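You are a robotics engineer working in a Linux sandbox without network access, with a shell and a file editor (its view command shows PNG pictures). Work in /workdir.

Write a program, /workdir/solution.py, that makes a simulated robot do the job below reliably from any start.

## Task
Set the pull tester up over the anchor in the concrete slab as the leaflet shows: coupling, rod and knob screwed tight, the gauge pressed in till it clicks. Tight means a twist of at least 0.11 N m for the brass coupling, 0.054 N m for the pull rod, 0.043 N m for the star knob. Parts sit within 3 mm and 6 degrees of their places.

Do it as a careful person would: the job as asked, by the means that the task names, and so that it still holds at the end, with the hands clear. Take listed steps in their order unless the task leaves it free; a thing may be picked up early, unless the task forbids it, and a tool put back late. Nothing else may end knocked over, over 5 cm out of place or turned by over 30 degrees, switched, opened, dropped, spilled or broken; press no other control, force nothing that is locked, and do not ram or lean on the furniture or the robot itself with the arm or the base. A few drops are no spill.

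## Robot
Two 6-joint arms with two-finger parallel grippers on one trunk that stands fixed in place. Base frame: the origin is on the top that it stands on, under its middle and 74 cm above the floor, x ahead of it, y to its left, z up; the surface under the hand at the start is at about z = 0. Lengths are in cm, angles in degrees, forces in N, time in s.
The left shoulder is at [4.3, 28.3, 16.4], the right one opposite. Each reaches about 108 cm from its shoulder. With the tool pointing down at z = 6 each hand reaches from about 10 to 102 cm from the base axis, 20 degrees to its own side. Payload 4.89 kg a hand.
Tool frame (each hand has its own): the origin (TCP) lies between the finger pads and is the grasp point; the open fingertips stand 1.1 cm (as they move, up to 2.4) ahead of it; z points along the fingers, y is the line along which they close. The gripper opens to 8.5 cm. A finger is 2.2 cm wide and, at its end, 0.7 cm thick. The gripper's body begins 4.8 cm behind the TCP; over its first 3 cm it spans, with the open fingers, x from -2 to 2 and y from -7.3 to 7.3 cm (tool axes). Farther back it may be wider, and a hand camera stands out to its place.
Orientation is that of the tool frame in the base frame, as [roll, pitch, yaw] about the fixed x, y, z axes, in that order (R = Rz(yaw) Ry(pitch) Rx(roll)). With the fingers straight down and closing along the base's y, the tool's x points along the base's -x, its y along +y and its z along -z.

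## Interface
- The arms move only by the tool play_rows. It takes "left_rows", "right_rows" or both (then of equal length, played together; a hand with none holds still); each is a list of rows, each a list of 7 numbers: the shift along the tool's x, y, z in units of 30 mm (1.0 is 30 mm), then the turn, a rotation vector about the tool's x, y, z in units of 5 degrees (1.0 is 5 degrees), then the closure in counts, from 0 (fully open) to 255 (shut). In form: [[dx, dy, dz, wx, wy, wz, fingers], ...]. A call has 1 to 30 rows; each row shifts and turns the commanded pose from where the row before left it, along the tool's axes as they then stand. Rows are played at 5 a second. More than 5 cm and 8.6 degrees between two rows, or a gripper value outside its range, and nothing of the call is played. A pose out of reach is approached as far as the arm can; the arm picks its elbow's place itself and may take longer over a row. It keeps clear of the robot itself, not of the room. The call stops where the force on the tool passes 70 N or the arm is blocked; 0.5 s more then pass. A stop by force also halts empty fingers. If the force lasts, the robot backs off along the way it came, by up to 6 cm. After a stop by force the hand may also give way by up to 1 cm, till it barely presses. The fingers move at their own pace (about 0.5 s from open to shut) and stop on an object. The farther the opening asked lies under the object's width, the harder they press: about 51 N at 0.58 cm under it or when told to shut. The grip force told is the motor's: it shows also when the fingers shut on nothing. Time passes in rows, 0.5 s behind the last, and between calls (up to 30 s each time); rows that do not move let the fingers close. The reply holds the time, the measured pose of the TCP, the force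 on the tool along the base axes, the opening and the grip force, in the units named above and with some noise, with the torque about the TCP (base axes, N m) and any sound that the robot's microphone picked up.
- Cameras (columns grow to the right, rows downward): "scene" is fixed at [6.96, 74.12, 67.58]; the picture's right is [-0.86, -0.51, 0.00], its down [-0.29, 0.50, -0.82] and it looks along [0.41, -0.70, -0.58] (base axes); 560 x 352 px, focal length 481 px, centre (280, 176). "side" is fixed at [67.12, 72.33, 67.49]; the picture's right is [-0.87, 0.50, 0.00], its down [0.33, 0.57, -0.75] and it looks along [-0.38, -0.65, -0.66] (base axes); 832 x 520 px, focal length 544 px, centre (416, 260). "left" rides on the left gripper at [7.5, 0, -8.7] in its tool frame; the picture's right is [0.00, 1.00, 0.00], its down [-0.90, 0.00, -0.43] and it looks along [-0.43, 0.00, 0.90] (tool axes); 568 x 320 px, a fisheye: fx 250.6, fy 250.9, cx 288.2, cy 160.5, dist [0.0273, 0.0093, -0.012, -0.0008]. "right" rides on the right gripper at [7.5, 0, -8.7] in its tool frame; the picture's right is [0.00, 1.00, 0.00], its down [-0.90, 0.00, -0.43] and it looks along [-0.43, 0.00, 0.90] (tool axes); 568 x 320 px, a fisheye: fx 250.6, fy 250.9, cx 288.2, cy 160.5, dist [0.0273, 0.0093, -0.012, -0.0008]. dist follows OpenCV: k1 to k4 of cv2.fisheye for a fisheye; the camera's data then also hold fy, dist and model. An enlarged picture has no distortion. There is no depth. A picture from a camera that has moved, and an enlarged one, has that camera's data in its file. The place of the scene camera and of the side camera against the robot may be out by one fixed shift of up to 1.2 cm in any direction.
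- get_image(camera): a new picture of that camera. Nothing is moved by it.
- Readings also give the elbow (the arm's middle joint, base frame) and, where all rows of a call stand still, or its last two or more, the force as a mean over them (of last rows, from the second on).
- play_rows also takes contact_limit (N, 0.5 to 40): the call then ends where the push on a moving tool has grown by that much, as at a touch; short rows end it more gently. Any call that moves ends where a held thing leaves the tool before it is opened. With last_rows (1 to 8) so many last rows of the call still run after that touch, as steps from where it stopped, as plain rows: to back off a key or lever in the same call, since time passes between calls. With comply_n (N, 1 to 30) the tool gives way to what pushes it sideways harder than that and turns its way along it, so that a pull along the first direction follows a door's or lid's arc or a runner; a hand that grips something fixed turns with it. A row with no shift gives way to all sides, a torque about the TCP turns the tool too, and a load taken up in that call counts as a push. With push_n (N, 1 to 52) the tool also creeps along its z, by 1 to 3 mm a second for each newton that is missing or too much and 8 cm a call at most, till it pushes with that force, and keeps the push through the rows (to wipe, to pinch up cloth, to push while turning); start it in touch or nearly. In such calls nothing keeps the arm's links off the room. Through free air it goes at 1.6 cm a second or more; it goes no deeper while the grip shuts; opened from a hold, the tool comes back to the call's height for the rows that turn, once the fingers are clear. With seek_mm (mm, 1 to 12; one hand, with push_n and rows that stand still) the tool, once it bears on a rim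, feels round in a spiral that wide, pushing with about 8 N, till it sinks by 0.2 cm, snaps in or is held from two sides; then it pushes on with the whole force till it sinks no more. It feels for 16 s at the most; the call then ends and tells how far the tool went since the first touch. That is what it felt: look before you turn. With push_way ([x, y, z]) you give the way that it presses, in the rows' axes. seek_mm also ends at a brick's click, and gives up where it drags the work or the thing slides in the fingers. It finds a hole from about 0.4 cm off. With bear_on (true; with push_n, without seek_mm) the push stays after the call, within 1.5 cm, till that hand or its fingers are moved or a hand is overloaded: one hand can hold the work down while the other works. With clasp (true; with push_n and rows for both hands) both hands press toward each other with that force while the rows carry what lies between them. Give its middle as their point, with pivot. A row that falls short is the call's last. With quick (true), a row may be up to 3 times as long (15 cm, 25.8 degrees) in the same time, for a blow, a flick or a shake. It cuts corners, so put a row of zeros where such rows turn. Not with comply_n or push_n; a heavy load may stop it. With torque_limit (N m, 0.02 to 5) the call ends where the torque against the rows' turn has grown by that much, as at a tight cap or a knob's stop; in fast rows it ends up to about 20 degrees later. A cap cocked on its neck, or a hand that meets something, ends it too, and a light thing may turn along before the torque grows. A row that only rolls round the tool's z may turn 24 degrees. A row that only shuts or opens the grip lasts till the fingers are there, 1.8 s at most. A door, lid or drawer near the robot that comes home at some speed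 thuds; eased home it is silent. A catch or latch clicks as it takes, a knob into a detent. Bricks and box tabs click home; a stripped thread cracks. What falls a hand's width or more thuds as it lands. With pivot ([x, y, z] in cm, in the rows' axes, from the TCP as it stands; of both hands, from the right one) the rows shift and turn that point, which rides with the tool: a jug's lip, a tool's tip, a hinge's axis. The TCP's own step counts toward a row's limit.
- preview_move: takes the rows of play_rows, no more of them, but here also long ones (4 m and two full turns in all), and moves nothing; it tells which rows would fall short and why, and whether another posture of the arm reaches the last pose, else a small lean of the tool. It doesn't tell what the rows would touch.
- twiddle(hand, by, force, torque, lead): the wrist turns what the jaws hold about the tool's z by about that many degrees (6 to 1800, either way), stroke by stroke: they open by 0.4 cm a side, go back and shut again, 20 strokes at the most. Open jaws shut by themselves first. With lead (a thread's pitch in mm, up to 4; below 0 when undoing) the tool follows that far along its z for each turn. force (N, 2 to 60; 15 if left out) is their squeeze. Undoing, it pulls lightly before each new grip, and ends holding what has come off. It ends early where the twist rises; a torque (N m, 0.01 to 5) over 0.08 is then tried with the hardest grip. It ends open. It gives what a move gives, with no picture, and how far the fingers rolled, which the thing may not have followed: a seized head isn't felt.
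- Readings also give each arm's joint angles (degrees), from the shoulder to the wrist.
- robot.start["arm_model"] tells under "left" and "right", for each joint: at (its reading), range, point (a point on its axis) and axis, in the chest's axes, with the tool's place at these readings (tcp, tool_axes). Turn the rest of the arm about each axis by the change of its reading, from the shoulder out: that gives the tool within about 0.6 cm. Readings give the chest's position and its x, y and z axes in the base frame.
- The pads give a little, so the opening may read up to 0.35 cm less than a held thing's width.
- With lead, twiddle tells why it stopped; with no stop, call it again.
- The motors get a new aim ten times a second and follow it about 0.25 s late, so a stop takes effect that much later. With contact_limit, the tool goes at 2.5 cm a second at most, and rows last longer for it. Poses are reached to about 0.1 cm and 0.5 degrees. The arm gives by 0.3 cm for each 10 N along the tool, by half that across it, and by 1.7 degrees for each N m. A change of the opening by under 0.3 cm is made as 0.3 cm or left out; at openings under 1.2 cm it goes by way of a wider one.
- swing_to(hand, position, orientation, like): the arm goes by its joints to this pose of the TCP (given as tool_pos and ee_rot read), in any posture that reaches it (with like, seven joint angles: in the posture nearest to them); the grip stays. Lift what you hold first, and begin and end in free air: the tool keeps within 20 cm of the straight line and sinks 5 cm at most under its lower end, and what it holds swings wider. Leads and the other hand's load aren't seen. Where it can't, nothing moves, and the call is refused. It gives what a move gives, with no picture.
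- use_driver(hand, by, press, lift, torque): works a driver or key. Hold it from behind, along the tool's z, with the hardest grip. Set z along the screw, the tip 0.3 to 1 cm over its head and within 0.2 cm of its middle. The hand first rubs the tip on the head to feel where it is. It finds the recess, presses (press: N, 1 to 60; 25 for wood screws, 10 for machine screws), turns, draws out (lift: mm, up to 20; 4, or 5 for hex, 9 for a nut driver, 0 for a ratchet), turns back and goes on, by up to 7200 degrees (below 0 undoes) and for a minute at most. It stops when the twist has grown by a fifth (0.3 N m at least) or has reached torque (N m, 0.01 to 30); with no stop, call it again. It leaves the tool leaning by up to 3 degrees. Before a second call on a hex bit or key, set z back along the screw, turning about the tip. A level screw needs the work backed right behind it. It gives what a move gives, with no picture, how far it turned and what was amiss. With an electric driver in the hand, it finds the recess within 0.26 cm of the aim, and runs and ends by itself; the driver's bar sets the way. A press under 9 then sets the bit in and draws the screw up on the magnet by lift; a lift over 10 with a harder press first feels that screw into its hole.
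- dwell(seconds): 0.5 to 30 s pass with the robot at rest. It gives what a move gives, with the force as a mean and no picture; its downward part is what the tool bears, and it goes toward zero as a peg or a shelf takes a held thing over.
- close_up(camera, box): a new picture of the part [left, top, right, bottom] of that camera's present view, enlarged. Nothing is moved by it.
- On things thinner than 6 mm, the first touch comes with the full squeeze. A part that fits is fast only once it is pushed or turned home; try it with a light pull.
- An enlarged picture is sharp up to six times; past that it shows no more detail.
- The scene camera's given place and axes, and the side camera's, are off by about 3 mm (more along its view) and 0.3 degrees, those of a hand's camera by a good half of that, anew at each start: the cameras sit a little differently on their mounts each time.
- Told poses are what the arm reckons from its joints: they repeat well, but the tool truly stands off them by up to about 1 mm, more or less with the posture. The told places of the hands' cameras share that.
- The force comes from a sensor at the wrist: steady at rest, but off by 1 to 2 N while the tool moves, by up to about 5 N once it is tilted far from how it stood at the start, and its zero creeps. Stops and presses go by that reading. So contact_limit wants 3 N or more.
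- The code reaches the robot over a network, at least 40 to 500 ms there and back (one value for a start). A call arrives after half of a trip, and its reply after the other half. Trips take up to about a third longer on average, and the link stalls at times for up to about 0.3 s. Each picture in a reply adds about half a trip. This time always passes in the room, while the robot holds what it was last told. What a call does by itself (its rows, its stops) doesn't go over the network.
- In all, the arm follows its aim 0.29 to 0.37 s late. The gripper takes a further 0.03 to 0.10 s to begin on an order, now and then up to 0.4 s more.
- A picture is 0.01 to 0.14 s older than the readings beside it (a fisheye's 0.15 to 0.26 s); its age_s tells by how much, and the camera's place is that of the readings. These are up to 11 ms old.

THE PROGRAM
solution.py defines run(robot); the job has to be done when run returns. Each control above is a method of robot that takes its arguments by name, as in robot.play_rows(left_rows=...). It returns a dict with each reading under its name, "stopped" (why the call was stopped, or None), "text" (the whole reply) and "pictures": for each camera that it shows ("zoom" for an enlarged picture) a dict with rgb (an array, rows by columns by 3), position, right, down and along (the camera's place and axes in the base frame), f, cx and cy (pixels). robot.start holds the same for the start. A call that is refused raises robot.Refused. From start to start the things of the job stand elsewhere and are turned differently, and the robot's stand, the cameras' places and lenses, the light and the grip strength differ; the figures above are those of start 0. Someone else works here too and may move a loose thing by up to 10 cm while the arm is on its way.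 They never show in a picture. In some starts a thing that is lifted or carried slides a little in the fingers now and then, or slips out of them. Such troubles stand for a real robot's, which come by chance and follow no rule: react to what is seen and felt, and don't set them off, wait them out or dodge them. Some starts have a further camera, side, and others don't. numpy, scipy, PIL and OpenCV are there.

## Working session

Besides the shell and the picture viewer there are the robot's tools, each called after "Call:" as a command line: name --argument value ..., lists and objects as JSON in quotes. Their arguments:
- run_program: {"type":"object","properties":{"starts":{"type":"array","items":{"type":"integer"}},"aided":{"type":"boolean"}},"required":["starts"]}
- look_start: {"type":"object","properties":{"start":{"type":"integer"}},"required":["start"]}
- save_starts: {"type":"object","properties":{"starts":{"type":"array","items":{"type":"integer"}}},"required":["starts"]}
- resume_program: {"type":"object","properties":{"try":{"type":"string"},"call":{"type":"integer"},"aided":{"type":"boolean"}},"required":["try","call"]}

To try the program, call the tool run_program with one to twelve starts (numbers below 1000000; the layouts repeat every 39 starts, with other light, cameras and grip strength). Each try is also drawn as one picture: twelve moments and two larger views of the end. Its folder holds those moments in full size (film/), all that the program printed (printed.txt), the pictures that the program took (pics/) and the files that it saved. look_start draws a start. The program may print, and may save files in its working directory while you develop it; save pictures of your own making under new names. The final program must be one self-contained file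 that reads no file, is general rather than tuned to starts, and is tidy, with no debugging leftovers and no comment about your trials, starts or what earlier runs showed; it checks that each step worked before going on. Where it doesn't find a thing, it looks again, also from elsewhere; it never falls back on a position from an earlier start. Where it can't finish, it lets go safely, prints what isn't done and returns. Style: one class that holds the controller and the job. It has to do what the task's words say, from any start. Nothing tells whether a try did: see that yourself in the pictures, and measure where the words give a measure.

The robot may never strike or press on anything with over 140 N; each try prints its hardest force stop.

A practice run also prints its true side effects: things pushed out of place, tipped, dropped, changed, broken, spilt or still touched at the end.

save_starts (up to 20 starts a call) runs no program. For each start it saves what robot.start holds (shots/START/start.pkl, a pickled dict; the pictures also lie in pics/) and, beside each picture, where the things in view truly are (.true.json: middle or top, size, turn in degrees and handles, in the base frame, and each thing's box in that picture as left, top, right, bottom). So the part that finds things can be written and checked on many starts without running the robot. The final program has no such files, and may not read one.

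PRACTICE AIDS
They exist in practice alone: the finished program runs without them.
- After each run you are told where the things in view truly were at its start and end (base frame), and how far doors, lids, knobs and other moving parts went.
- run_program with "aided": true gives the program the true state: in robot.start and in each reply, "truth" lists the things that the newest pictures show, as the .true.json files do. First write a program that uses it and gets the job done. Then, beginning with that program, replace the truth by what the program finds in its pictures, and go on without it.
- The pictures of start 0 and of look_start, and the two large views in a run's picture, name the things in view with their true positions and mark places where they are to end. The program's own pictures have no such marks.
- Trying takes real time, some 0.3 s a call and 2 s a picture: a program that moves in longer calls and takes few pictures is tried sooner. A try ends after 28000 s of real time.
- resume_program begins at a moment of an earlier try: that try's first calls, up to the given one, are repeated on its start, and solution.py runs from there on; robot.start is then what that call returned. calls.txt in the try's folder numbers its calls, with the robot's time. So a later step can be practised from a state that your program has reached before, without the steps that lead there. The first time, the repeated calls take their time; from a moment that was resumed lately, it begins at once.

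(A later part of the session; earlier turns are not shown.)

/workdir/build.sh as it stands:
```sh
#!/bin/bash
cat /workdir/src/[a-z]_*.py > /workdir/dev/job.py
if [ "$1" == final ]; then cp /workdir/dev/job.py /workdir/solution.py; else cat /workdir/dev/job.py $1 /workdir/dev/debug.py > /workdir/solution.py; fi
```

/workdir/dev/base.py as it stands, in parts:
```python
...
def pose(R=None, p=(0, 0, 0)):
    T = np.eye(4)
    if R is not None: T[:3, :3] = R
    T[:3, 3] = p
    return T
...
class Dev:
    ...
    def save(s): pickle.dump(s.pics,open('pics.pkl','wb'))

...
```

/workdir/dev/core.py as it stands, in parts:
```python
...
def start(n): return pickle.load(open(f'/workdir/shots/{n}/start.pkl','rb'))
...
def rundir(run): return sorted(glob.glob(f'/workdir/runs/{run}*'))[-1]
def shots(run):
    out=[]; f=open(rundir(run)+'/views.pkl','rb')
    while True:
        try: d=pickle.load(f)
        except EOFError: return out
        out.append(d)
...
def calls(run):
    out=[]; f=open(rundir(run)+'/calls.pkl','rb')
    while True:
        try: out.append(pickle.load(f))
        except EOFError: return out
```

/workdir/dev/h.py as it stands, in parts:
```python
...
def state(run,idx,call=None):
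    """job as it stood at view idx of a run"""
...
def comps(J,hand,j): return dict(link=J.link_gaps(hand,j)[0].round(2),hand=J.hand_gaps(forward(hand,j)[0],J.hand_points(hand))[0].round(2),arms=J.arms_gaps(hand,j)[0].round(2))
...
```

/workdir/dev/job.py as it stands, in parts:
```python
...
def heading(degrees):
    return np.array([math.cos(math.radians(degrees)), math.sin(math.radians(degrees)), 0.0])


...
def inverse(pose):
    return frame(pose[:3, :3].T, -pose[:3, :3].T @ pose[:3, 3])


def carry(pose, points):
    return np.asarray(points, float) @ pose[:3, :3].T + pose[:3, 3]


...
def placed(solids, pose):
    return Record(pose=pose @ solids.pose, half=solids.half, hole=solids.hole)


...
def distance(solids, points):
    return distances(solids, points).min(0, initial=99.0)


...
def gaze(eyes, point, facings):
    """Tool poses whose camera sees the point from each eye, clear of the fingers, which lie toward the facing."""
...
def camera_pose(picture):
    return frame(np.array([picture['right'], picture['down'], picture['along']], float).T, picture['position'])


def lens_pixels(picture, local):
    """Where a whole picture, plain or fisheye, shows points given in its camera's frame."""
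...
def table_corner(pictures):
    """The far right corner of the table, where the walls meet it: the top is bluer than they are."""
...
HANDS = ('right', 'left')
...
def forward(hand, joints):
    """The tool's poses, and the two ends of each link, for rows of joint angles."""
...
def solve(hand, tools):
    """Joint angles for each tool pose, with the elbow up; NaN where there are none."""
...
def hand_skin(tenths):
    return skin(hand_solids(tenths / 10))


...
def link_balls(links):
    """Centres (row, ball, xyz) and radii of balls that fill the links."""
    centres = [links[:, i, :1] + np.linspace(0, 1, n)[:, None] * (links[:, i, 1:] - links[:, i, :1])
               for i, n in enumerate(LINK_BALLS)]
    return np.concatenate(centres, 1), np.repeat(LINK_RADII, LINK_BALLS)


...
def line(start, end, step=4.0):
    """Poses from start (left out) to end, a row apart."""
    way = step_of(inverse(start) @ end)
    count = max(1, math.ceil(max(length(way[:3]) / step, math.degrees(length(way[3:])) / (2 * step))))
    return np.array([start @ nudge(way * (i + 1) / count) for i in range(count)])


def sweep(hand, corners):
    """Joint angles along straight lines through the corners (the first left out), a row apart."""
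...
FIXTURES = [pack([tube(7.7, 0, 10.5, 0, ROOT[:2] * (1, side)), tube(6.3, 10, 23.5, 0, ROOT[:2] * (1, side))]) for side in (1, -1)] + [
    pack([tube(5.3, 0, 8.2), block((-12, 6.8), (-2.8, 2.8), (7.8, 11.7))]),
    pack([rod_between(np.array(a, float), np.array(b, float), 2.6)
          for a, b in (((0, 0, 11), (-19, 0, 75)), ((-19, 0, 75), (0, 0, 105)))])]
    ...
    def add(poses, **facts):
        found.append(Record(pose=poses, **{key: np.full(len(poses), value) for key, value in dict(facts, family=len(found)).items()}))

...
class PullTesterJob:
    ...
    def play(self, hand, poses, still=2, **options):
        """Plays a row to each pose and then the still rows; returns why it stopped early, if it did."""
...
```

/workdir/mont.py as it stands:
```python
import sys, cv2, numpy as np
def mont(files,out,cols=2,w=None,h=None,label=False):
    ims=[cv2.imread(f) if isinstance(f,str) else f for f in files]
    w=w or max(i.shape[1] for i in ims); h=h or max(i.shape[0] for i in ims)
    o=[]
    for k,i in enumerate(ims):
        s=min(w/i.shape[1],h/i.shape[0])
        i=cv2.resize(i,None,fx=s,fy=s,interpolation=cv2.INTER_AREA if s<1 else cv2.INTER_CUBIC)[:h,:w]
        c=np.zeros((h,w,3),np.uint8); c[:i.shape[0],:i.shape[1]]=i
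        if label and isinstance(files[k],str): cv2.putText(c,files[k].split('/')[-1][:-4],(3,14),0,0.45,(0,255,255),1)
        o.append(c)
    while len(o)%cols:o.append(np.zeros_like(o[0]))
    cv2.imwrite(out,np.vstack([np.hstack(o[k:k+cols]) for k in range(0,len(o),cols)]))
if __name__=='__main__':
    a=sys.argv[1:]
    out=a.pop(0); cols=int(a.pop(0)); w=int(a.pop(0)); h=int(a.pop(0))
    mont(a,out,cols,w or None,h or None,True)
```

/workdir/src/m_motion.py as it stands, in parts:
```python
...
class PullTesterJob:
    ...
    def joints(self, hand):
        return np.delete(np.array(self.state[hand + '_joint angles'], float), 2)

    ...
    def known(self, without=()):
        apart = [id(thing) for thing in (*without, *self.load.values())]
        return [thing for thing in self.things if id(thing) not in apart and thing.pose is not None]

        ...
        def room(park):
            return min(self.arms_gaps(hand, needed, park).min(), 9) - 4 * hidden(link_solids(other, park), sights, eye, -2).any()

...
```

```bash
cd /workdir/dev; grep -A32 'install gauge' ../runs/023_start16/log.txt | cut -c1-170; cat > t19.py <<'E'
from h import *
run='023_start16'; J=state(run,76,257)
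s=J.state; print(s['text'][:700])
j=J.joints('left'); print(j, comps(J,'left',j))
tools,links=forward('left',j); balls,radii=link_balls(links)
for t in J.known():
    d=distance(placed(t.shape.solids,t.pose),balls[0])-radii
    if d.min()<6: print(t.kind,t.pose[:3,3],d.min().round(2),d.argmin(),balls[0][d.argmin()])
print(links[0].round(1))
E
python3 t19.py
```

```text
install gauge t1150 #380
 examine cell v104+2 True <32.02 10.59 14.54 t1 y-89> m0.74 
 examine gauge v106+2 True <51.88 -23.40 0.26 t47 y-14> m0.79 
 plan gauge @<32.08 3.99 15.80 t0 y0> 50  r cost2.2 lean32 g<-0.49 -0.13 3.84 t148 y-165> sp1.3 st8.0 lift[0.00 0.00 10.00]  
 pick gauge t1167 #388
  confirm gauge v108+1 <51.84 -23.41 0.26 t47 y-14>  
 put right t1197 #397
  check_grip right v109+1 (0.81 0.81)  <1.55 0.01 3.51 t149 y-163> 
  check_grip right v110+1 (0.81 0.79)  <1.53 0.01 3.51 t149 y-163> 
  #404 r cont5 p[32.24 3.52 19.67] F[-0.50 0.20 1.40] w4.8 TOUCH 
 #405 r push10 p[32.28 3.49 19.62] F[-1.51 -0.58 7.70] w4.8  
 #406 r push17 p[32.30 3.48 19.58] F[-1.13 -0.95 14.36] w4.8  
 #407 r push24 p[32.33 3.48 19.51] F[-1.64 -1.30 21.35] w4.8  
 #408 r push31 p[32.36 3.47 19.47] F[-2.33 -1.59 28.53] w4.8  
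 examine gauge v111+2 True <32.24 3.95 15.92 t0 y-74> m0.83 
 fasten gauge t1233 #416
  #420 r push12 p[32.33 3.92 22.19] F[-1.48 -2.78 10.04] w0.0  
  #421 r push22 p[32.33 3.93 22.15] F[-1.01 -4.34 20.43] w0.0  
  #422 r push32 p[32.36 3.90 22.01] F[-1.98 -6.43 29.74] w0.0  heard: snap
 examine gauge v113+2 True <32.33 4.02 15.84 t0 y-72> m0.78 
calls done; cpu 112
time: 752.9
left_tool_pos: [27.99, -6.95, 4.66]
left_ee_rot: [179.7, 7.1, 129.0]
left_force: [0.8, 0.4, -0.7]
left_mean force: [0.8, 0.68, -0.58]
left_torque: [-0.07, 0.09, -0.02]
left_width: 6.32
left_grip_force: 0.0
left_joint angles: [51.5, 18.0, 0.0, 120.6, 145.7, 90.3, 0.5]
left_elbow: [13.6, 31.3, 56.81]
right_tool_pos: [37.48, -28.64, 64.56]
right_ee_rot: [179.9, 0.1, -179.9]
right_force: [-0.7, 0.5, -0.4]
right_mean force: [-0.47, 0.16, -0.12]
right_torque: [-0.09, -0.09, 0.0]
right_width: 8.52
right_grip_force: 0.0
right_joint angles: [-0.1, -5.2, 0.0, 45.2, 40.1, 89.9, -0.2]
right_elbow: [2.22, -41.3, 58.71]
left joints allow a turn about the tool's z of: [170.0, -170.0]
the left f
[ 51.5  18.  120.6 145.7  90.3   0.5] {'link': np.float64(2.56), 'hand': np.float64(0.39), 'arms': np.float64(9.5)}
rod [31.991 10.504  9.26 ] 3.06 27 [31.487 12.368 27.416]
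[[[ 6.  42.  16.4]
  [-6.1 32.4 16.4]]

 [[-4.8 33.4 16.4]
  [ 3.4 23.1 56.8]]

 [[ 2.  22.1 56.8]
  [15.  32.3 56.8]]

 [[13.6 31.3 56.8]
  [29.8 11.  27.4]]

 [[31.5 12.4 27.4]
  [19.8  3.1 27.4]]

 [[18.9  4.3 27.2]
  [26.  -4.7 28.7]]

 [[25.9 -4.5 30.1]
  [26.7 -5.4 20.7]]]
```

```bash
cd /workdir/dev; python3 - <<'E'
from h import *
run='023_start16'
for m,n,k,s in calls(run):
    if m in (255,256,257): print(m,n,{a:(len(b) if a.endswith('rows') else b) for a,b in k.items()},s['time'],s['left_tool_pos'],s['stopped'])
print([s for m,n,k,s in calls(run) if m==257][0]['text'][680:])
E
sed -n 250,262p ../runs/023_start16/calls.txt | cut -c1-150; cat > x3.py <<'E'

def run(robot):
    from PIL import Image
    for cam in ('scene','side','right'):
        try:
            p=robot.get_image(camera=cam)['pictures'][cam]; Image.fromarray(p['rgb']).save(cam+'_x.png')
            if cam!='right':
                uv=lens_pixels(p,carry(inverse(camera_pose(p)),np.array([30,8,22.]))); r=0.25*p['f']
                z=robot.close_up(camera=cam,box=[int(uv[0]-r),int(max(uv[1]-r,0)),int(uv[0]+r),int(uv[1]+r)])['pictures']['zoom']; Image.fromarray(z['rgb']).save(cam+'_z.png')
        except robot.Refused as e: print(cam,e)
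E
cd ..; cat dev/job.py dev/x3.py > solution.py
```

```text
255 play_rows {'left_rows': 2} 746.7 [27.53, -5.95, 10.61] None
256 play_rows {'left_rows': 5, 'contact_limit': 6} 749.4 [27.89, -6.35, 6.16] None
257 play_rows {'left_rows': 11, 'contact_limit': 5} 752.9 [27.99, -6.95, 4.66] stopped in row 11 (left hand): the arm was blocked (forearm on something outside); the commanded pose is now the measured one
, -170.0]
the left forearm leant on something, up to 76 N
chest position: [-0.0, 0.0, 16.42]
chest axes: [[1.0, 0.0, 0.0], [0.0, 1.0, 0.0], [0.0, 0.0, 1.0]]
hardest press of base, trunk or arm so far: 75 N
stops so far: 1
stopped in row 11 (left hand): the arm was blocked (forearm on something outside); the commanded pose is now the measured one
250 734.3 s close_up
251 737.1 s play_rows
252 737.3 s close_up
253 744.8 s play_rows
254 745.1 s close_up
255 746.7 s play_rows
256 749.4 s play_rows
257 752.9 s play_rows
258 754.2 s play_rows
259 756.6 s play_rows
260 758.0 s play_rows
261 759.8 s play_rows
262 760.0 s close_up
```

Call:
resume_program --try "023_start16" --call 257

```text
start 16: the program ran to its end; ended at 755 s after 5 calls; force stops 0; side effects: none; picture: runs/024_start16/film.png
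truly, at the start (base frame, cm): tester leg middle [46.6, 12.7, 3.2], turned 103.0 degrees; tester leg middle [46.5, 34.7, 3.2], turned 160.0 degrees; tester leg middle [52.1, 12.1, 3.2], turned 34.0 degrees; tester bridge middle [27.8, 26.9, 2.7], turned 34.0 degrees; load cell middle [29.8, -8.7, 2.0], turned -51.0 degrees; thrust bearing middle [38.1, -7.6, 2.0], turned 52.0 degrees; hardened washer middle [42.3, -24.6, 2.5], turned -88.0 degrees; brass coupling middle [47.5, -0.5, 1.7], turned 161.0 degrees; pull rod middle [48.8, -10.1, 7.1], turned -88.0 degrees; star knob middle [16.4, -20.7, 1.6], turned 13.0 degrees; force gauge middle [53.3, -23.3, 1.6], turned -43.0 degrees; pull tester leaflet middle [61.4, 36.5, 13.3], turned -90.0 degrees; gauge holder middle [41.3, -18.0, 1.4], turned -88.0 degrees
truly, at the end (base frame, cm): tester leg middle [29.3, 15.2, 10.2], turned 100.0 degrees; tester leg middle [37.4, 10.5, 10.2], turned 119.0 degrees; tester leg middle [29.3, 5.8, 10.2], turned -23.0 degrees; tester bridge middle [31.4, 11.6, 13.5], turned 30.0 degrees; load cell middle [29.8, -8.7, 2.0], turned -51.0 degrees; thrust bearing middle [38.1, -7.6, 2.0], turned 52.0 degrees; hardened washer middle [42.3, -24.6, 2.5], turned -88.0 degrees; brass coupling middle [32.0, 10.5, 8.5], turned -17.0 degrees; pull rod middle [32.0, 10.5, 14.5], turned 115.0 degrees; star knob middle [16.4, -20.7, 1.6], turned 13.0 degrees; force gauge middle [53.3, -23.3, 1.6], turned -43.0 degrees; gauge holder middle [41.3, -18.0, 1.4], turned -88.0 degrees; leg and bridge holder middle [27.7, 35.3, 1.5], turned -59.0 degrees
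```

```bash
cd /workdir; ./build.sh; ls runs/024_start16/*.png; python3 - <<'E'
import cv2,glob,numpy as np
ims=[cv2.imread(f) for f in sorted(glob.glob('/workdir/runs/024_start16/*_z.png'))]
ims=[cv2.resize(i,(int(700*i.shape[1]/i.shape[0]),700)) for i in ims]
cv2.imwrite('/workdir/v/a.png',np.hstack(ims))
E
```

```text
runs/024_start16/film.png
runs/024_start16/right_x.png
runs/024_start16/scene_x.png
runs/024_start16/scene_z.png
runs/024_start16/side_x.png
runs/024_start16/side_z.png
```

View /workdir/v/a.png

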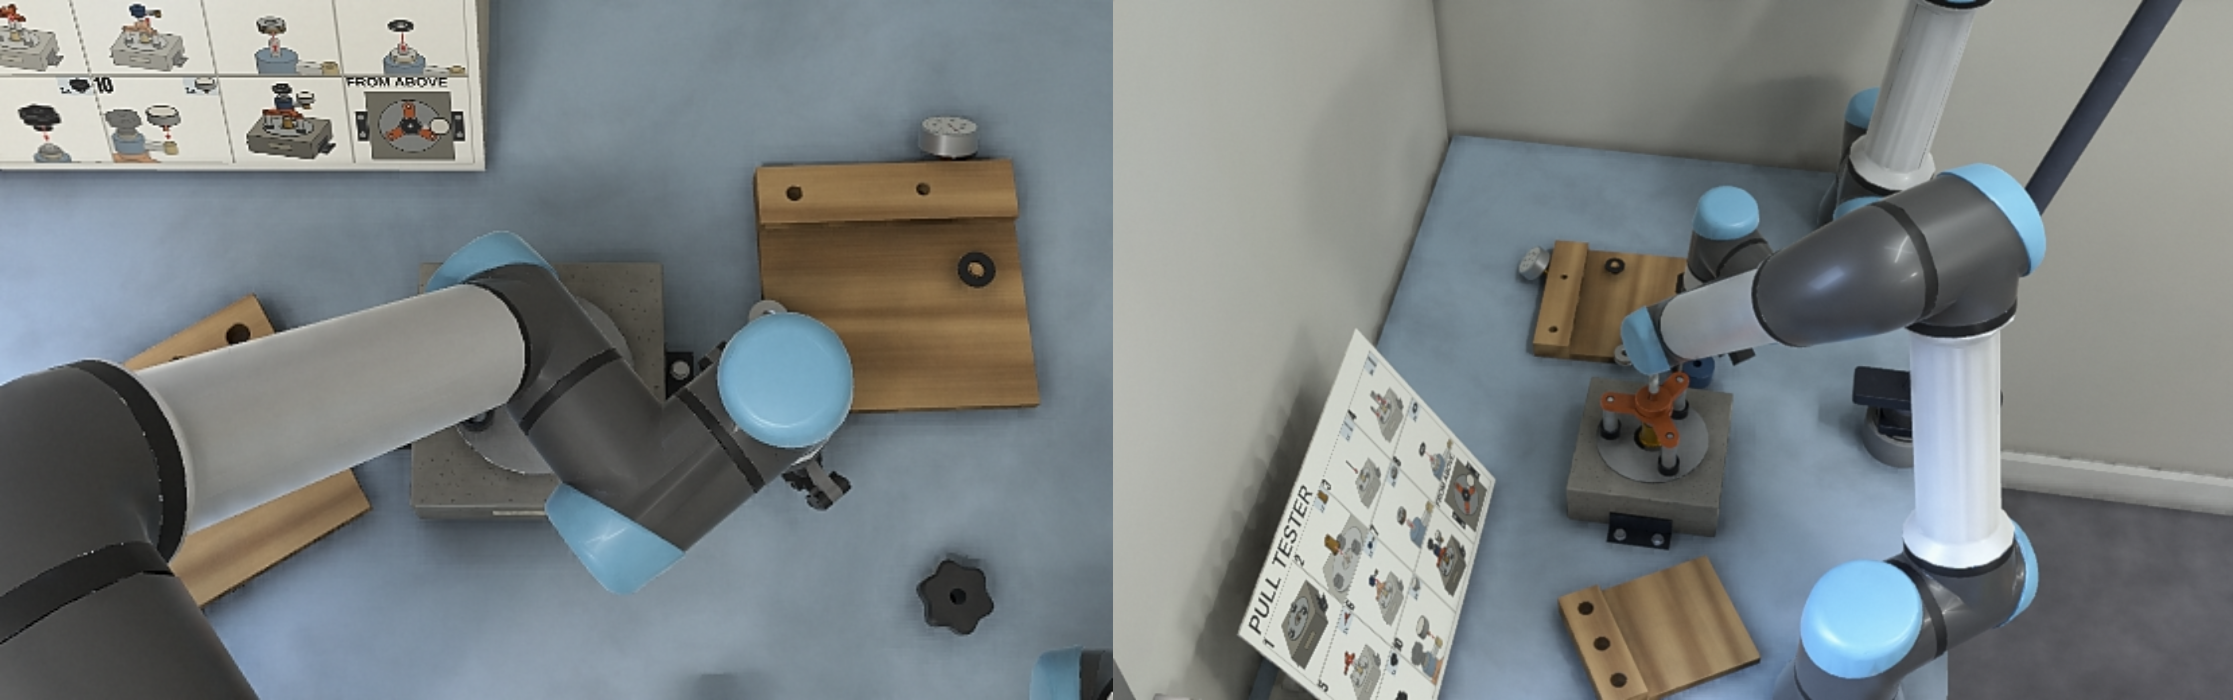

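```bash
cd /workdir/dev; cat > t20.py <<'E'
from h import *
J=state('023_start16',76,257); j=J.joints('left'); tools,links=forward('left',j); balls,radii=link_balls(links)
st=start(16); ims=[]
for cam in ('scene','side'):
    if cam not in st['pictures']: continue
    p=st['pictures'][cam]; im=cv2.imread(f'/workdir/runs/024_start16/{cam}_x.png'); s=5
    im=cv2.resize(im,None,fx=s,fy=s,interpolation=cv2.INTER_CUBIC); C=inverse(camera_pose(p))
    def uv(q): return (lens_pixels(p,carry(C,q))*s).astype(int)
    for b,r in list(zip(balls[0],radii))[22:]:
        cv2.circle(im,tuple(map(int,uv(b))),int(r*p['f']*s/carry(C,b)[2]),(0,255,0),1)
    c=uv(np.array([32,10.5,19.85])); cv2.circle(im,tuple(map(int,c)),5,(0,0,255),-1)
    ims.append(cv2.getRectSubPix(im,(700,700),tuple(map(float,c))))
cv2.imwrite('/workdir/v/a.png',np.hstack(ims))
print(J.state['left_elbow'])
am=st['arm_model']['left']; print(am)
E
python3 t20.py; grep -h "leant\|hardest press" -r ../runs/02[23]*/printed.txt | head -3; python3 - <<'E'
import sys; sys.path.insert(0,'/workdir/dev')
from core import *
for run in sorted(glob.glob('/workdir/runs/0[12]*/calls.pkl')):
    run=run.split('/')[-2]
    for m,n,k,s in calls(run):
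        for l in s['text'].split('\n'):
            if 'leant' in l or 'brush' in l or 'touched' in l: print(run,m,l)
E
```

```text
[13.6, 31.3, 56.81]
{'at': [2.51, 14.64, 0.0, 82.54, 97.16, 89.96, 2.53], 'range': [[-170.0, 170.0], [-95.0, 112.0], [0.0, 0.0], [2.0, 164.0], [-66.0, 273.0], [-170.0, 170.0], [-175.0, 175.0]], 'point': [[6.0, 42.0, 0.0], [5.39, 28.21, 0.0], [5.39, 28.21, 0.0], [16.7, 40.83, 41.12], [55.55, 39.12, 36.23], [55.0, 26.44, 36.23], [64.98, 25.99, 26.23]], 'axis': [[0.0, 0.0, -1.0], [0.0439, 0.999, 0.0], [0.0, 0.0, 0.0], [0.0439, 0.999, 0.0], [-0.0439, -0.999, 0.0], [0.999, -0.0439, -0.0003], [0.0003, 0.0007, 1.0]], 'slides': [False, False, False, False, False, False, False], 'tcp': [64.98, 25.98, 12.02], 'tool_axes': [[-1.0, -0.0003, 0.0003], [-0.0003, 1.0, -0.0007], [-0.0003, -0.0007, -1.0]]}
022_start10 113 the left wrist leant on something, up to 42 N
022_start10 114 the left wrist leant on something, up to 99 N
023_start16 257 the left forearm leant on something, up to 76 N
```

View /workdir/v/a.png

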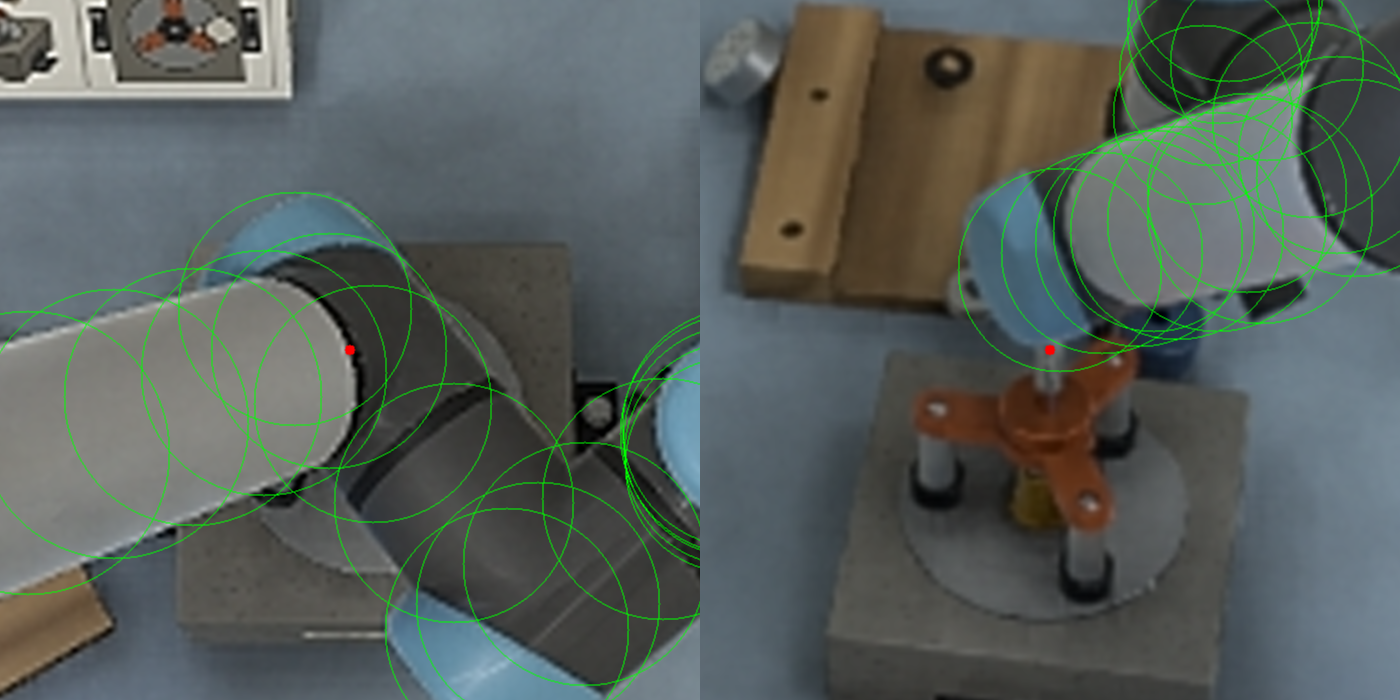

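```bash
cd /workdir/dev; cat > t21.py <<'E'
from h import *
run='022_start10'
L=open(rundir(run)+'/log.txt').read().split('\n'); print('\n'.join(l[:150] for l in L[27:44]))
S=shots(run)
for m,n,k,s in calls(run):
    if m in (112,113,114,115):
        v=max(i for i,d in enumerate(S) if d['time']<=s['time']); J=state(run,v,m)
        print(m,n,{a:(len(b) if a.endswith('rows') else b) for a,b in k.items()},s['time'],s['left_tool_pos'],s['left_ee_rot'],s['stopped'])
        j=J.joints('left'); print(j,comps(J,'left',j),J.joints('right'))
        tools,links=forward('left',j); balls,radii=link_balls(links)
        for t in J.known():
            d=distance(placed(t.shape.solids,t.pose),balls[0])-radii
            if d.min()<7: print('  ',t.kind,t.pose[:3,3],d.min().round(2),d.argmin(),balls[0][d.argmin()])
        for f in FIXTURES: d=distance(f,balls[0,3:])-radii[3:]; print('   fix',d.min().round(1),d.argmin()+3,end='')
        print()
E
python3 t21.py
```

```text
  #87 r cont5 p[48.17 -12.00 2.92] F[-1.02 -0.75 3.10] w2.49 TOUCH 
 examine coupling v34+2 True <50.22 -11.99 1.52 t96 y-89> m0.83 
 plan coupling @<21.99 0.52 6.80 t0 y0> 50  None  
 plan coupling @<48.50 -12.00 0.00 t0 y0> 60  l cost5.4 lean58 g<-0.46 1.72 3.06 t122 y-75> sp1.3 st12.0 lift[0.00 0.00 10.00]  
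 pick coupling t229 #95
  confirm coupling v36+1 <50.26 -11.95 1.52 t96 y-89>  
 put left t259 #104
  check_grip left v37+1 (0.79 0.75)  <-1.71 0.01 3.19 t122 y-82> 
  check_grip left v38+1 (0.81 0.81)  <-1.72 0.02 3.19 t122 y-82> 
  #111 l cont5 p[32.78 53.46 3.09] F[-0.80 0.50 -1.00] w2.53 TOUCH 
 #114 l cont15 p[32.09 53.36 3.22] F[-0.10 0.90 -1.90] w3.37 the arm was blocked (hand on something outside); the command 
 examine coupling v39+2 True <31.06 53.00 0.05 t0 y-175> m0.83 
 plan coupling @<21.99 0.52 6.80 t0 y0> 50  l cost0.7 lean0 g<0.00 0.00 3.15 t180 y45> sp1.3 st6.5 lift[0.00 0.00 8.00]  
 pick coupling t289 #119
  confirm coupling v41+1 <31.05 52.99 0.05 t0 y-175>  
 put left t306 #127
  check_grip left v42+1 (0.82 0.83)  <0.00 0.01 3.08 t180 y45> 
112 play_rows {'left_rows': 2} 278.4 [32.78, 53.46, 3.08] [180.0, -58.2, -165.0] None
[-35.5  24.9 116.8  85.2 107.3 -11.1] {'link': np.float64(2.18), 'hand': np.float64(0.93), 'arms': np.float64(9.5)} [  0.4 -19.6  69.5  49.7  90.    0.6]
   fix 58.0 3   fix 1.9 4   fix 21.7 3   fix 24.3 3
113 play_rows {'left_rows': 2} 279.9 [33.25, 53.56, 3.48] [-179.8, -58.5, -165.1] None
[-35.3  25.2 115.7  83.9 107.1 -11. ] {'link': np.float64(1.93), 'hand': np.float64(1.29), 'arms': np.float64(9.5)} [  0.4 -19.6  69.5  49.7  90.    0.6]
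   fix 58.0 3   fix 1.9 4   fix 21.7 3   fix 24.3 3
114 play_rows {'left_rows': 7, 'contact_limit': 15} 281.9 [32.09, 53.36, 3.22] [-179.2, -59.4, -165.6] stopped in row 2 (left hand): the arm was blocked (hand on something outside); the commanded pose is now the measured one
[-35.9  24.9 117.2  84.4 107.5 -11.3] {'link': np.float64(2.07), 'hand': np.float64(1.08), 'arms': np.float64(9.5)} [  0.4 -19.6  69.5  49.7  90.    0.6]
   fix 58.1 3   fix 1.9 4   fix 21.8 3   fix 24.4 3
115 play_rows {'left_rows': 2} 283.6 [32.08, 53.36, 3.21] [-179.2, -59.4, -165.6] None
[-35.9  24.9 117.2  84.4 107.6 -11.3] {'link': np.float64(2.07), 'hand': np.float64(1.72), 'arms': np.float64(9.5)} [  0.4 -19.6  69.5  49.7  90.    0.6]
   fix 58.1 3   fix 1.9 4   fix 21.8 3   fix 24.4 3
```

```bash
cd /workdir/dev; cat > t22.py <<'E'
from h import *
rec=[]
for run in sorted(glob.glob('/workdir/runs/02[123]_*')):
    run=os.path.basename(run); S=shots(run); J=state(run,len(S)-1); ts=np.array([d['time'] for d in S])
    for m,n,k,s in calls(run):
        v=np.searchsorted(ts,s['time']+0.01)-1
        if v<30: continue
        h=k.get('hand') or ('left' if 'left_rows' in k else 'right'); J.state=s
        for t,(kk,P) in zip(J.things,S[v]['things']): t.pose=P
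        balls,radii=link_balls(forward(h,J.joints(h))[1]); b=balls[0]; hit='leant' in s['text']
        for name,d in [(t.kind,distance(placed(t.shape.solids,t.pose),b)-radii) for t in J.known() if t.kind in('leaflet','rod','knob','slab','gauge')]+[('far',J.room[1,0]-0.5-b[:,0]-radii),('right',b[:,1]-J.room[0,1]-0.5-radii),('table',b[:,2]-radii)]:
            i=d[3:].argmin()+3
            if d[i]<4.2: rec.append((round(d[i],1),i,name,run,m,hit,J.joints(h).round()))
rec.sort(key=lambda r:r[0]); seen=set()
for r in rec:
    if (r[1],r[2],r[3],r[5]) not in seen: seen.add((r[1],r[2],r[3],r[5])); print(*r)
E
python3 t22.py | head -50
```

```text
-0.0 13 right 023_start17 396 False [ 90. -20.  70.  50.  90.  -0.]
-0.0 13 right 023_start41 397 False [ 90. -20.  70.  50.  90.   0.]
0.5 35 far 021_start5 207 False [ 19.  30.  88.  87.  92. 168.]
0.6 27 right 021_start10 326 False [-28.   0. 128. 124.  88.   3.]
0.7 35 far 022_start8 442 False [  5.  23. 108.  82.  98.  -6.]
0.8 16 right 021_start11 324 False [ 15. -15. 140. 125.  90.  -1.]
0.8 16 right 022_start11 88 False [60. -5. 45. 40. 90.  0.]
0.8 27 right 022_start14 115 False [-14.  21. 121. 122.  35.  65.]
0.8 16 right 023_start47 288 False [ 62. -21. 141. 121.  90.  -8.]
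0.9 16 right 021_start8 303 False [ 62. -20. 141. 122.  90.  -8.]
0.9 16 right 023_start16 358 False [60. -5. 45. 40. 90.  0.]
1.0 35 far 021_start7 375 False [  34.   46.   65.  103.   58. -122.]
1.0 27 right 023_start17 338 False [-44. -20. 137.  89.  90.  58.]
1.2 35 far 021_start11 385 False [ 15.  36.  82.  71. 111. -19.]
1.2 16 right 022_start3 307 False [ 12. -16. 140. 125.  90.   0.]
1.2 16 right 022_start8 320 False [ 62. -20. 141. 122.  90.  -8.]
1.3 35 far 022_start11 435 False [ 15.  36.  82.  71. 111. -19.]
1.4 16 right 022_start14 328 False [ 30. -20.  70.  50.  90.  -0.]
1.4 27 right 023_start41 386 False [-51. -25. 138.  89.  86. -81.]
1.5 16 right 021_start0 273 False [ 60. -20.  70.  50.  90.   0.]
1.5 16 right 023_start17 251 False [ 60. -20.  70.  50.  90.   0.]
1.6 34 leaflet 021_start8 92 False [ 29.  29.  90.  88.  99. -14.]
1.6 16 right 022_start13 244 False [ 60. -20.  70.  50.  90.  -0.]
1.7 27 right 022_start11 433 False [-4. 20. 96. 87. 94. 60.]
1.8 27 right 022_start13 337 False [-51. -23. 143. 109.  64.   7.]
1.8 34 leaflet 022_start8 92 False [ 29.  29.  90.  88.  99. -14.]
2.0 27 leaflet 021_start7 378 False [  36.   48.   68.  109.   58. -120.]
2.1 27 right 023_start16 320 False [-13. -29. 150. 140.  75.  50.]
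2.2 32 knob 022_start11 451 False [ 41.  36.  97. 124. 130. 104.]
2.3 27 leaflet 022_start13 363 False [ 37.  42.  78. 121.  90.  -8.]
2.3 13 right 022_start8 353 False [ 96. -14. 138.  98. 101. -79.]
2.4 16 right 023_start41 332 False [ 54. -20. 144. 137.  78. -96.]
2.4 31 knob 023_start41 430 False [ 42.  33.  95. 128.  91.  -9.]
2.5 16 right 023_start43 349 False [  86.  -24.  142.  103.  115. -124.]
2.5 35 far 023_start47 93 False [ 15.  15. 102.  94.  85. 104.]
2.6 13 right 021_start8 294 False [ 112.   -9.  142.  124.  127. -100.]
2.7 27 far 022_start11 459 False [ 41.  70.  22.  49. 108.  -8.]
2.7 13 right 023_start47 307 False [111.  -9. 135.  95. 106. -70.]
2.8 35 leaflet 021_start8 91 False [ 28.  30.  98.  96.  99. -14.]
2.8 27 knob 022_start10 429 False [ 72.  16. 122. 138.  90.  63.]
2.8 27 right 022_start3 327 False [ -3.   7. 111. 100.  84. 145.]
2.8 27 right 022_start6 365 False [-37. -21. 135.  90.  94.  83.]
2.8 27 right 022_start8 488 False [-27.   2. 137. 102.  41.  46.]
2.9 16 right 021_start5 305 False [ 54. -10. 120. 123.  96.  23.]
2.9 27 far 021_start7 378 False [  36.   48.   68.  109.   58. -120.]
2.9 27 right 021_start8 349 False [-30.  -6. 138. 104. 105. -26.]
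2.9 15 knob 022_start11 459 False [ 41.  70.  22.  49. 108.  -8.]
2.9 14 rod 022_start8 464 False [ 56.  73.  17.  44. 113. -21.]
3.1 26 rod 021_start0 253 False [ 57.  24. 113. 141.  87. -30.]
3.1 34 leaflet 021_start11 504 False [ 28.  40.  81. 103.  99.   1.]
```

```bash
cd /workdir/dev; cat > t23.py <<'E'
from h import *
run='022_start10'; J=state(run,39,113); j=J.joints('left'); tools,links=forward('left',j); print(links[0,3:].round(1)); print(J.room)
for m,n,k,s in calls(run):
    if m in (111,112,113,114): print(m,s['left_tool_pos'],s['left_force'],s['left_torque'],np.round(k['left_rows'],2)[:3].tolist())
P=carry(tools[0],hand_skin(34)); print(P.min(0),P.max(0))
st=start(10); ims=[]
for cam in ('scene','side'):
    if cam not in st['pictures']: continue
    p=st['pictures'][cam]; s=2; im=cv2.resize(np.ascontiguousarray(p['rgb'][:,:,::-1]),None,fx=s,fy=s); C=inverse(camera_pose(p)); print(cam,p['position'])
    def uv(q): return (lens_pixels(p,carry(C,q))*s).astype(int)
    balls,radii=link_balls(links)
    for b,r in list(zip(balls[0],radii))[26:]: cv2.circle(im,tuple(map(int,uv(b))),int(r*p['f']*s/carry(C,b)[2]),(0,255,0),1)
    ims.append(cv2.resize(im,(1000,625)))
cv2.imwrite('/workdir/v/a.png',np.hstack(ims))
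E
python3 t23.py
```

```text
[[[21.2 51.9 54.9]
  [41.3 66.2 24.4]]

 [[40.1 68.  24.4]
  [48.7 55.8 24.4]]

 [[48.  55.3 25.7]
  [53.1 59.  16. ]]

 [[54.4 59.3 16.8]
  [46.5 57.2 11.9]]]
[[-28.    -63.475   0.   ]
 [ 63.991  75.    130.   ]]
111 [32.78, 53.46, 3.09] [-0.8, 0.5, -1.0] [-0.1, 0.15, 0.18] [[-0.06, 0.0, 0.04, 0.0, 0.0, 0.0, 255.0], [-0.06, 0.0, 0.04, 0.0, 0.0, 0.0, 255.0], [-0.06, 0.0, 0.04, 0.0, 0.0, 0.0, 255.0]]
112 [32.78, 53.46, 3.08] [-0.4, 0.5, -1.6] [-0.09, 0.17, 0.19] [[0, 0, 0, 0, 0, 0, 154], [0, 0, 0, 0, 0, 0, 154]]
113 [33.25, 53.56, 3.48] [-0.4, 0.8, -2.1] [-0.12, 0.22, 0.2] [[-0.0, 0.0, -0.13, 0.0, 0.0, 0.0, 154.0], [0.0, 0.0, -0.13, 0.0, 0.0, 0.0, 154.0]]
114 [32.09, 53.36, 3.22] [-0.1, 0.9, -1.9] [-0.1, 0.21, 0.23] [[-0.0, 0.0, -0.29, -0.0, -0.01, -0.0, 154.0], [-0.0, 0.0, -0.29, -0.0, -0.01, -0.0, 154.0], [-0.0, 0.0, -0.29, -0.0, -0.01, -0.0, 154.0]]
[30.091 47.449  1.29 ] [47.7   62.438 18.049]
scene [47.62 65.67 73.45]
side [ -5.97  -6.94 105.12]
```

View /workdir/v/a.png

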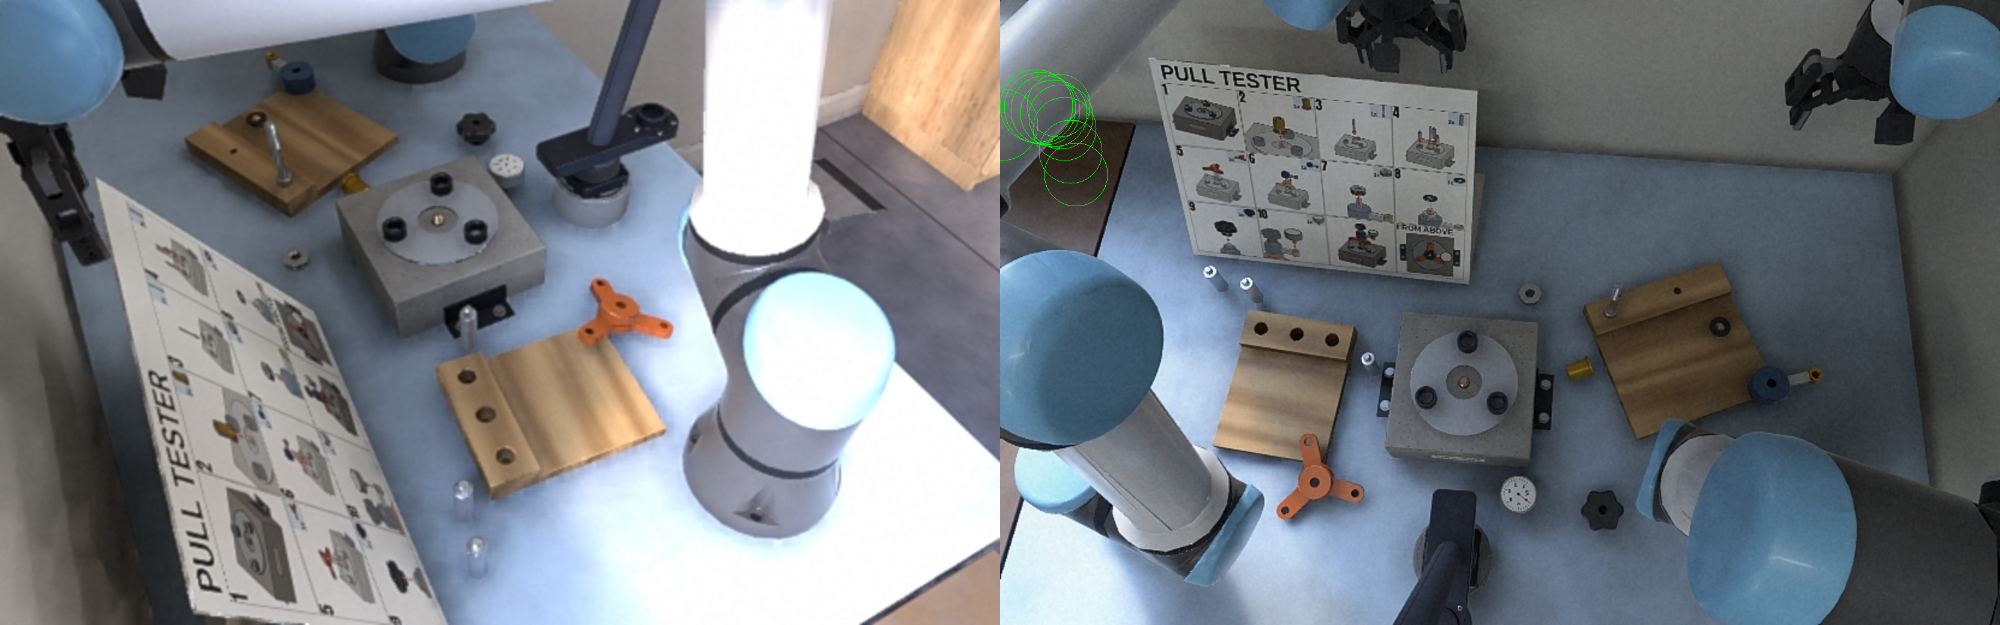

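```bash
cd /workdir/dev; cat > x3.py <<'E'

def run(robot):
    from PIL import Image
    J=PullTesterJob.__new__(PullTesterJob); J.robot=robot; J.state=robot.start
    J.offset=dict.fromkeys(HANDS,np.zeros(3)); J.closure=dict(right=0,left=154)
    p=robot.get_image(camera='side')['pictures']['side']; Image.fromarray(p['rgb']).save('side_z.png')
    eye=np.array([[40,5,60.]]); pt=np.array([50,60,15.])
    best=None
    for a in range(0,360,20):
        T=gaze(eye,pt,heading(a)[None])[0]; q=solve('right',T)[0]
        if not np.isnan(q).any():
            c=np.abs(q-J.joints('right')).max()
            if best is None or c<best[0]: best=c,q
    print(best); print(J.play('right',forward('right',sweep('right',[J.joints('right'),best[1]]))[0]))
    p=robot.close_up(camera='right',box=[130,10,430,310])['pictures']['zoom']; Image.fromarray(p['rgb']).save('right_z.png')
E
cd ..; cat dev/job.py dev/x3.py > solution.py
```

```text
(no output)
```

Call:
resume_program --try "022_start10" --call 113

```text
start 10: the program ran to its end; ended at 284 s after 3 calls; force stops 0; side effects: none; picture: runs/025_start10/film.png
truly, at the start (base frame, cm): tester leg middle [24.7, 14.0, 3.2], turned -30.0 degrees; tester leg middle [35.8, 38.4, 3.2], turned 106.0 degrees; tester leg middle [34.4, 32.8, 3.2], turned -175.0 degrees; tester bridge middle [7.2, 20.1, 1.8], turned 49.0 degrees; load cell middle [26.8, -43.7, 2.8], turned -73.0 degrees; thrust bearing middle [38.0, -7.5, 0.6], turned -75.0 degrees; hardened washer middle [34.4, -34.9, 2.5], turned -67.0 degrees; brass coupling middle [26.7, -15.2, 1.4], turned -179.0 degrees; pull rod middle [35.2, -19.1, 7.1], turned -67.0 degrees; star knob middle [7.4, -18.9, 1.6], turned -84.0 degrees; force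 gauge middle [8.4, -7.8, 2.0], turned 12.0 degrees; pull tester leaflet middle [49.4, 22.3, 13.3], turned -92.0 degrees; gauge holder middle [31.0, -29.2, 1.4], turned -67.0 degrees
truly, at the end (base frame, cm): tester leg middle [24.7, 14.0, 3.2], turned -30.0 degrees; tester leg middle [35.8, 38.4, 3.2], turned 106.0 degrees; tester leg middle [34.4, 32.8, 3.2], turned -175.0 degrees; tester bridge middle [7.2, 20.1, 1.8], turned 49.0 degrees; load cell middle [26.8, -43.7, 2.8], turned -73.0 degrees; thrust bearing middle [38.0, -7.5, 0.6], turned -75.0 degrees; hardened washer middle [34.4, -34.9, 2.5], turned -67.0 degrees; brass coupling middle [31.1, 53.0, 1.7], turned -3.0 degrees; pull rod middle [35.2, -19.1, 7.1], turned -67.0 degrees; star knob middle [7.4, -18.9, 1.6], turned -84.0 degrees; force gauge middle [8.4, -7.8, 2.0], turned 12.0 degrees; leg and bridge holder middle [21.1, 25.7, 1.5], turned -95.0 degrees; pull tester leaflet middle [49.4, 22.3, 13.3], turned -92.0 degrees; plate holder middle [11.5, 91.0, 2.2], turned -90.0 degrees; punch plate middle [11.5, 91.0, 3.4], turned -90.0 degrees; piercing punch middle [19.5, 94.8, 4.3], turned -90.0 degrees
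(np.float64(46.1756271610754), array([ 33.45716072,  12.2191936 ,  57.79766406,  95.87562716,
        57.41601766, -11.68448208]))
None
```

```bash
cd /workdir; ./build.sh; python3 - <<'E'
import cv2,glob,numpy as np
ims=[cv2.imread(f) for f in sorted(glob.glob('/workdir/runs/025_start10/*_z.png'))]
ims=[cv2.resize(i,(int(650*i.shape[1]/i.shape[0]),650)) for i in ims]
cv2.imwrite('/workdir/v/a.png',np.hstack(ims))
E
```

```text
(no output)
```

View /workdir/v/a.png

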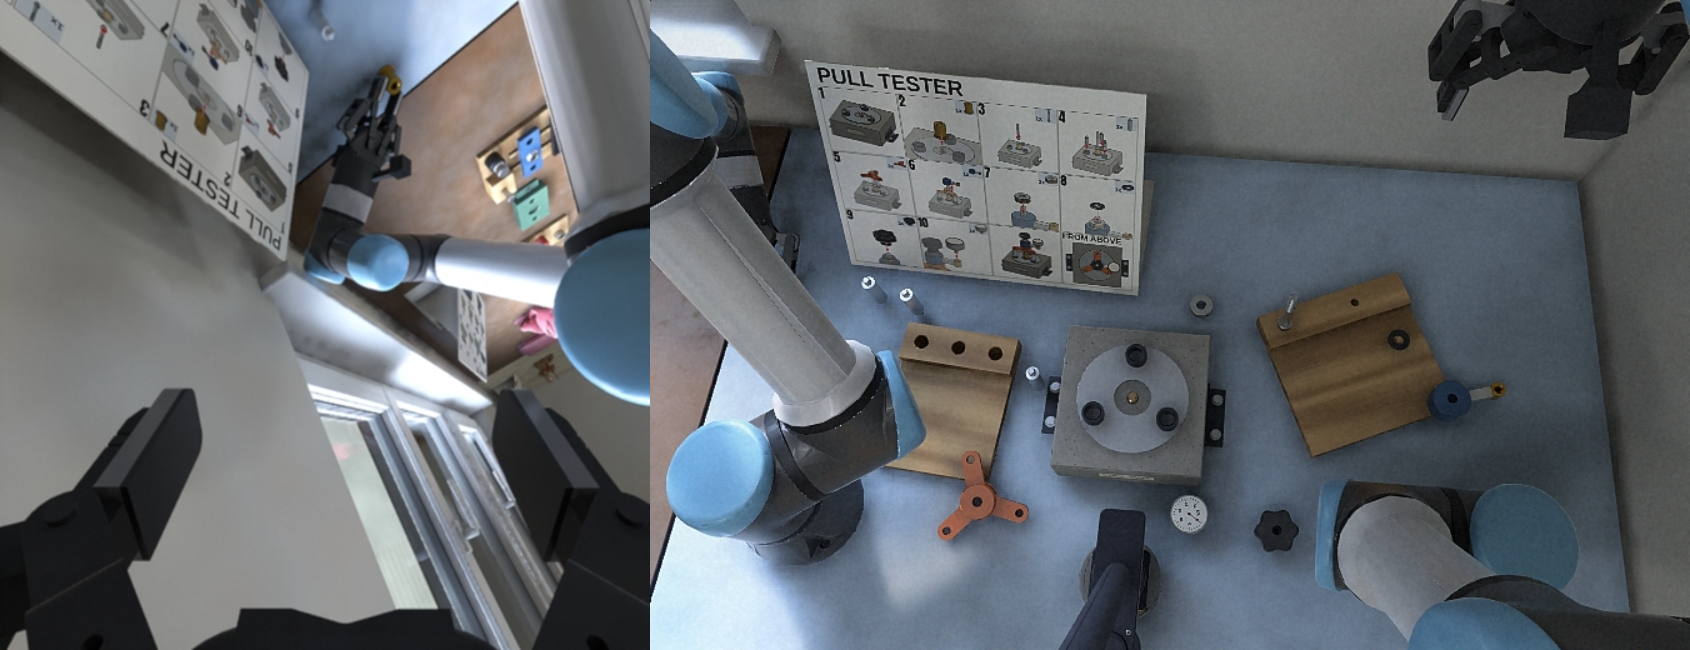

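```bash
cd /workdir/dev; cat > t24.py <<'E'
from h import *
st=start(10); p=st['pictures']['side']; C=camera_pose(p); H=p['rgb'].shape[0]; s=H/650
def ray(u,v): return C[:3,:3]@np.array([((u-650)*s-p['cx'])/p['f'],(v*s-p['cy'])/p['f'],1])
for u,v in ((781,40),(773,75),(770,28),(760,62)):
    r=ray(u,v); print((u,v),[(C[:3,3]+r*(x-C[0,3])/r[0]).round(1) for x in (63.5,58.5)])
# sill in other starts
ims=[]
for n in range(20):
    try: st=start(n)
    except: continue
    far,right=table_corner([st['pictures'][c] for c in ('scene','left','right')])
    for cam in ('scene','side'):
        if cam not in st['pictures']: continue
        p=st['pictures'][cam]; Ci=inverse(camera_pose(p)); q=carry(Ci,np.array([far-3,right+112,16])); uv=lens_pixels(p,q)
        if q[2]>0 and (uv>10).all() and (uv<np.array(p['rgb'].shape[1::-1])-10).all():
            im=cv2.resize(np.ascontiguousarray(p['rgb'][:,:,::-1]),None,fx=2,fy=2)
            for y in (105,130):
              for z in (10,22):
                a,b=(lens_pixels(p,carry(Ci,np.array([[far,right+y,z],[far-7,right+y,z]])))*2).astype(int); cv2.line(im,tuple(map(int,a)),tuple(map(int,b)),(0,0,255),1)
            im=cv2.getRectSubPix(im,(330,330),tuple(map(float,uv*2))); cv2.putText(im,f'{n}{cam}',(3,15),0,0.5,(0,255,0)); ims.append(im)
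print(len(ims)); ims=(ims+[ims[0]*0]*8)[:8]; cv2.imwrite('/workdir/v/a.png',np.vstack([np.hstack(ims[:4]),np.hstack(ims[4:])]))
E
python3 t24.py
```

```text
(781, 40) [array([63.5, 50.4, 20.6]), array([58.5, 46.2, 26.6])]
(773, 75) [array([63.5, 55. , 13. ]), array([58.5, 50.6, 19.6])]
(770, 28) [array([63.5, 50.8, 22.8]), array([58.5, 46.6, 28.7])]
(760, 62) [array([63.5, 55.6, 15.7]), array([58.5, 51.1, 22.1])]
26
```

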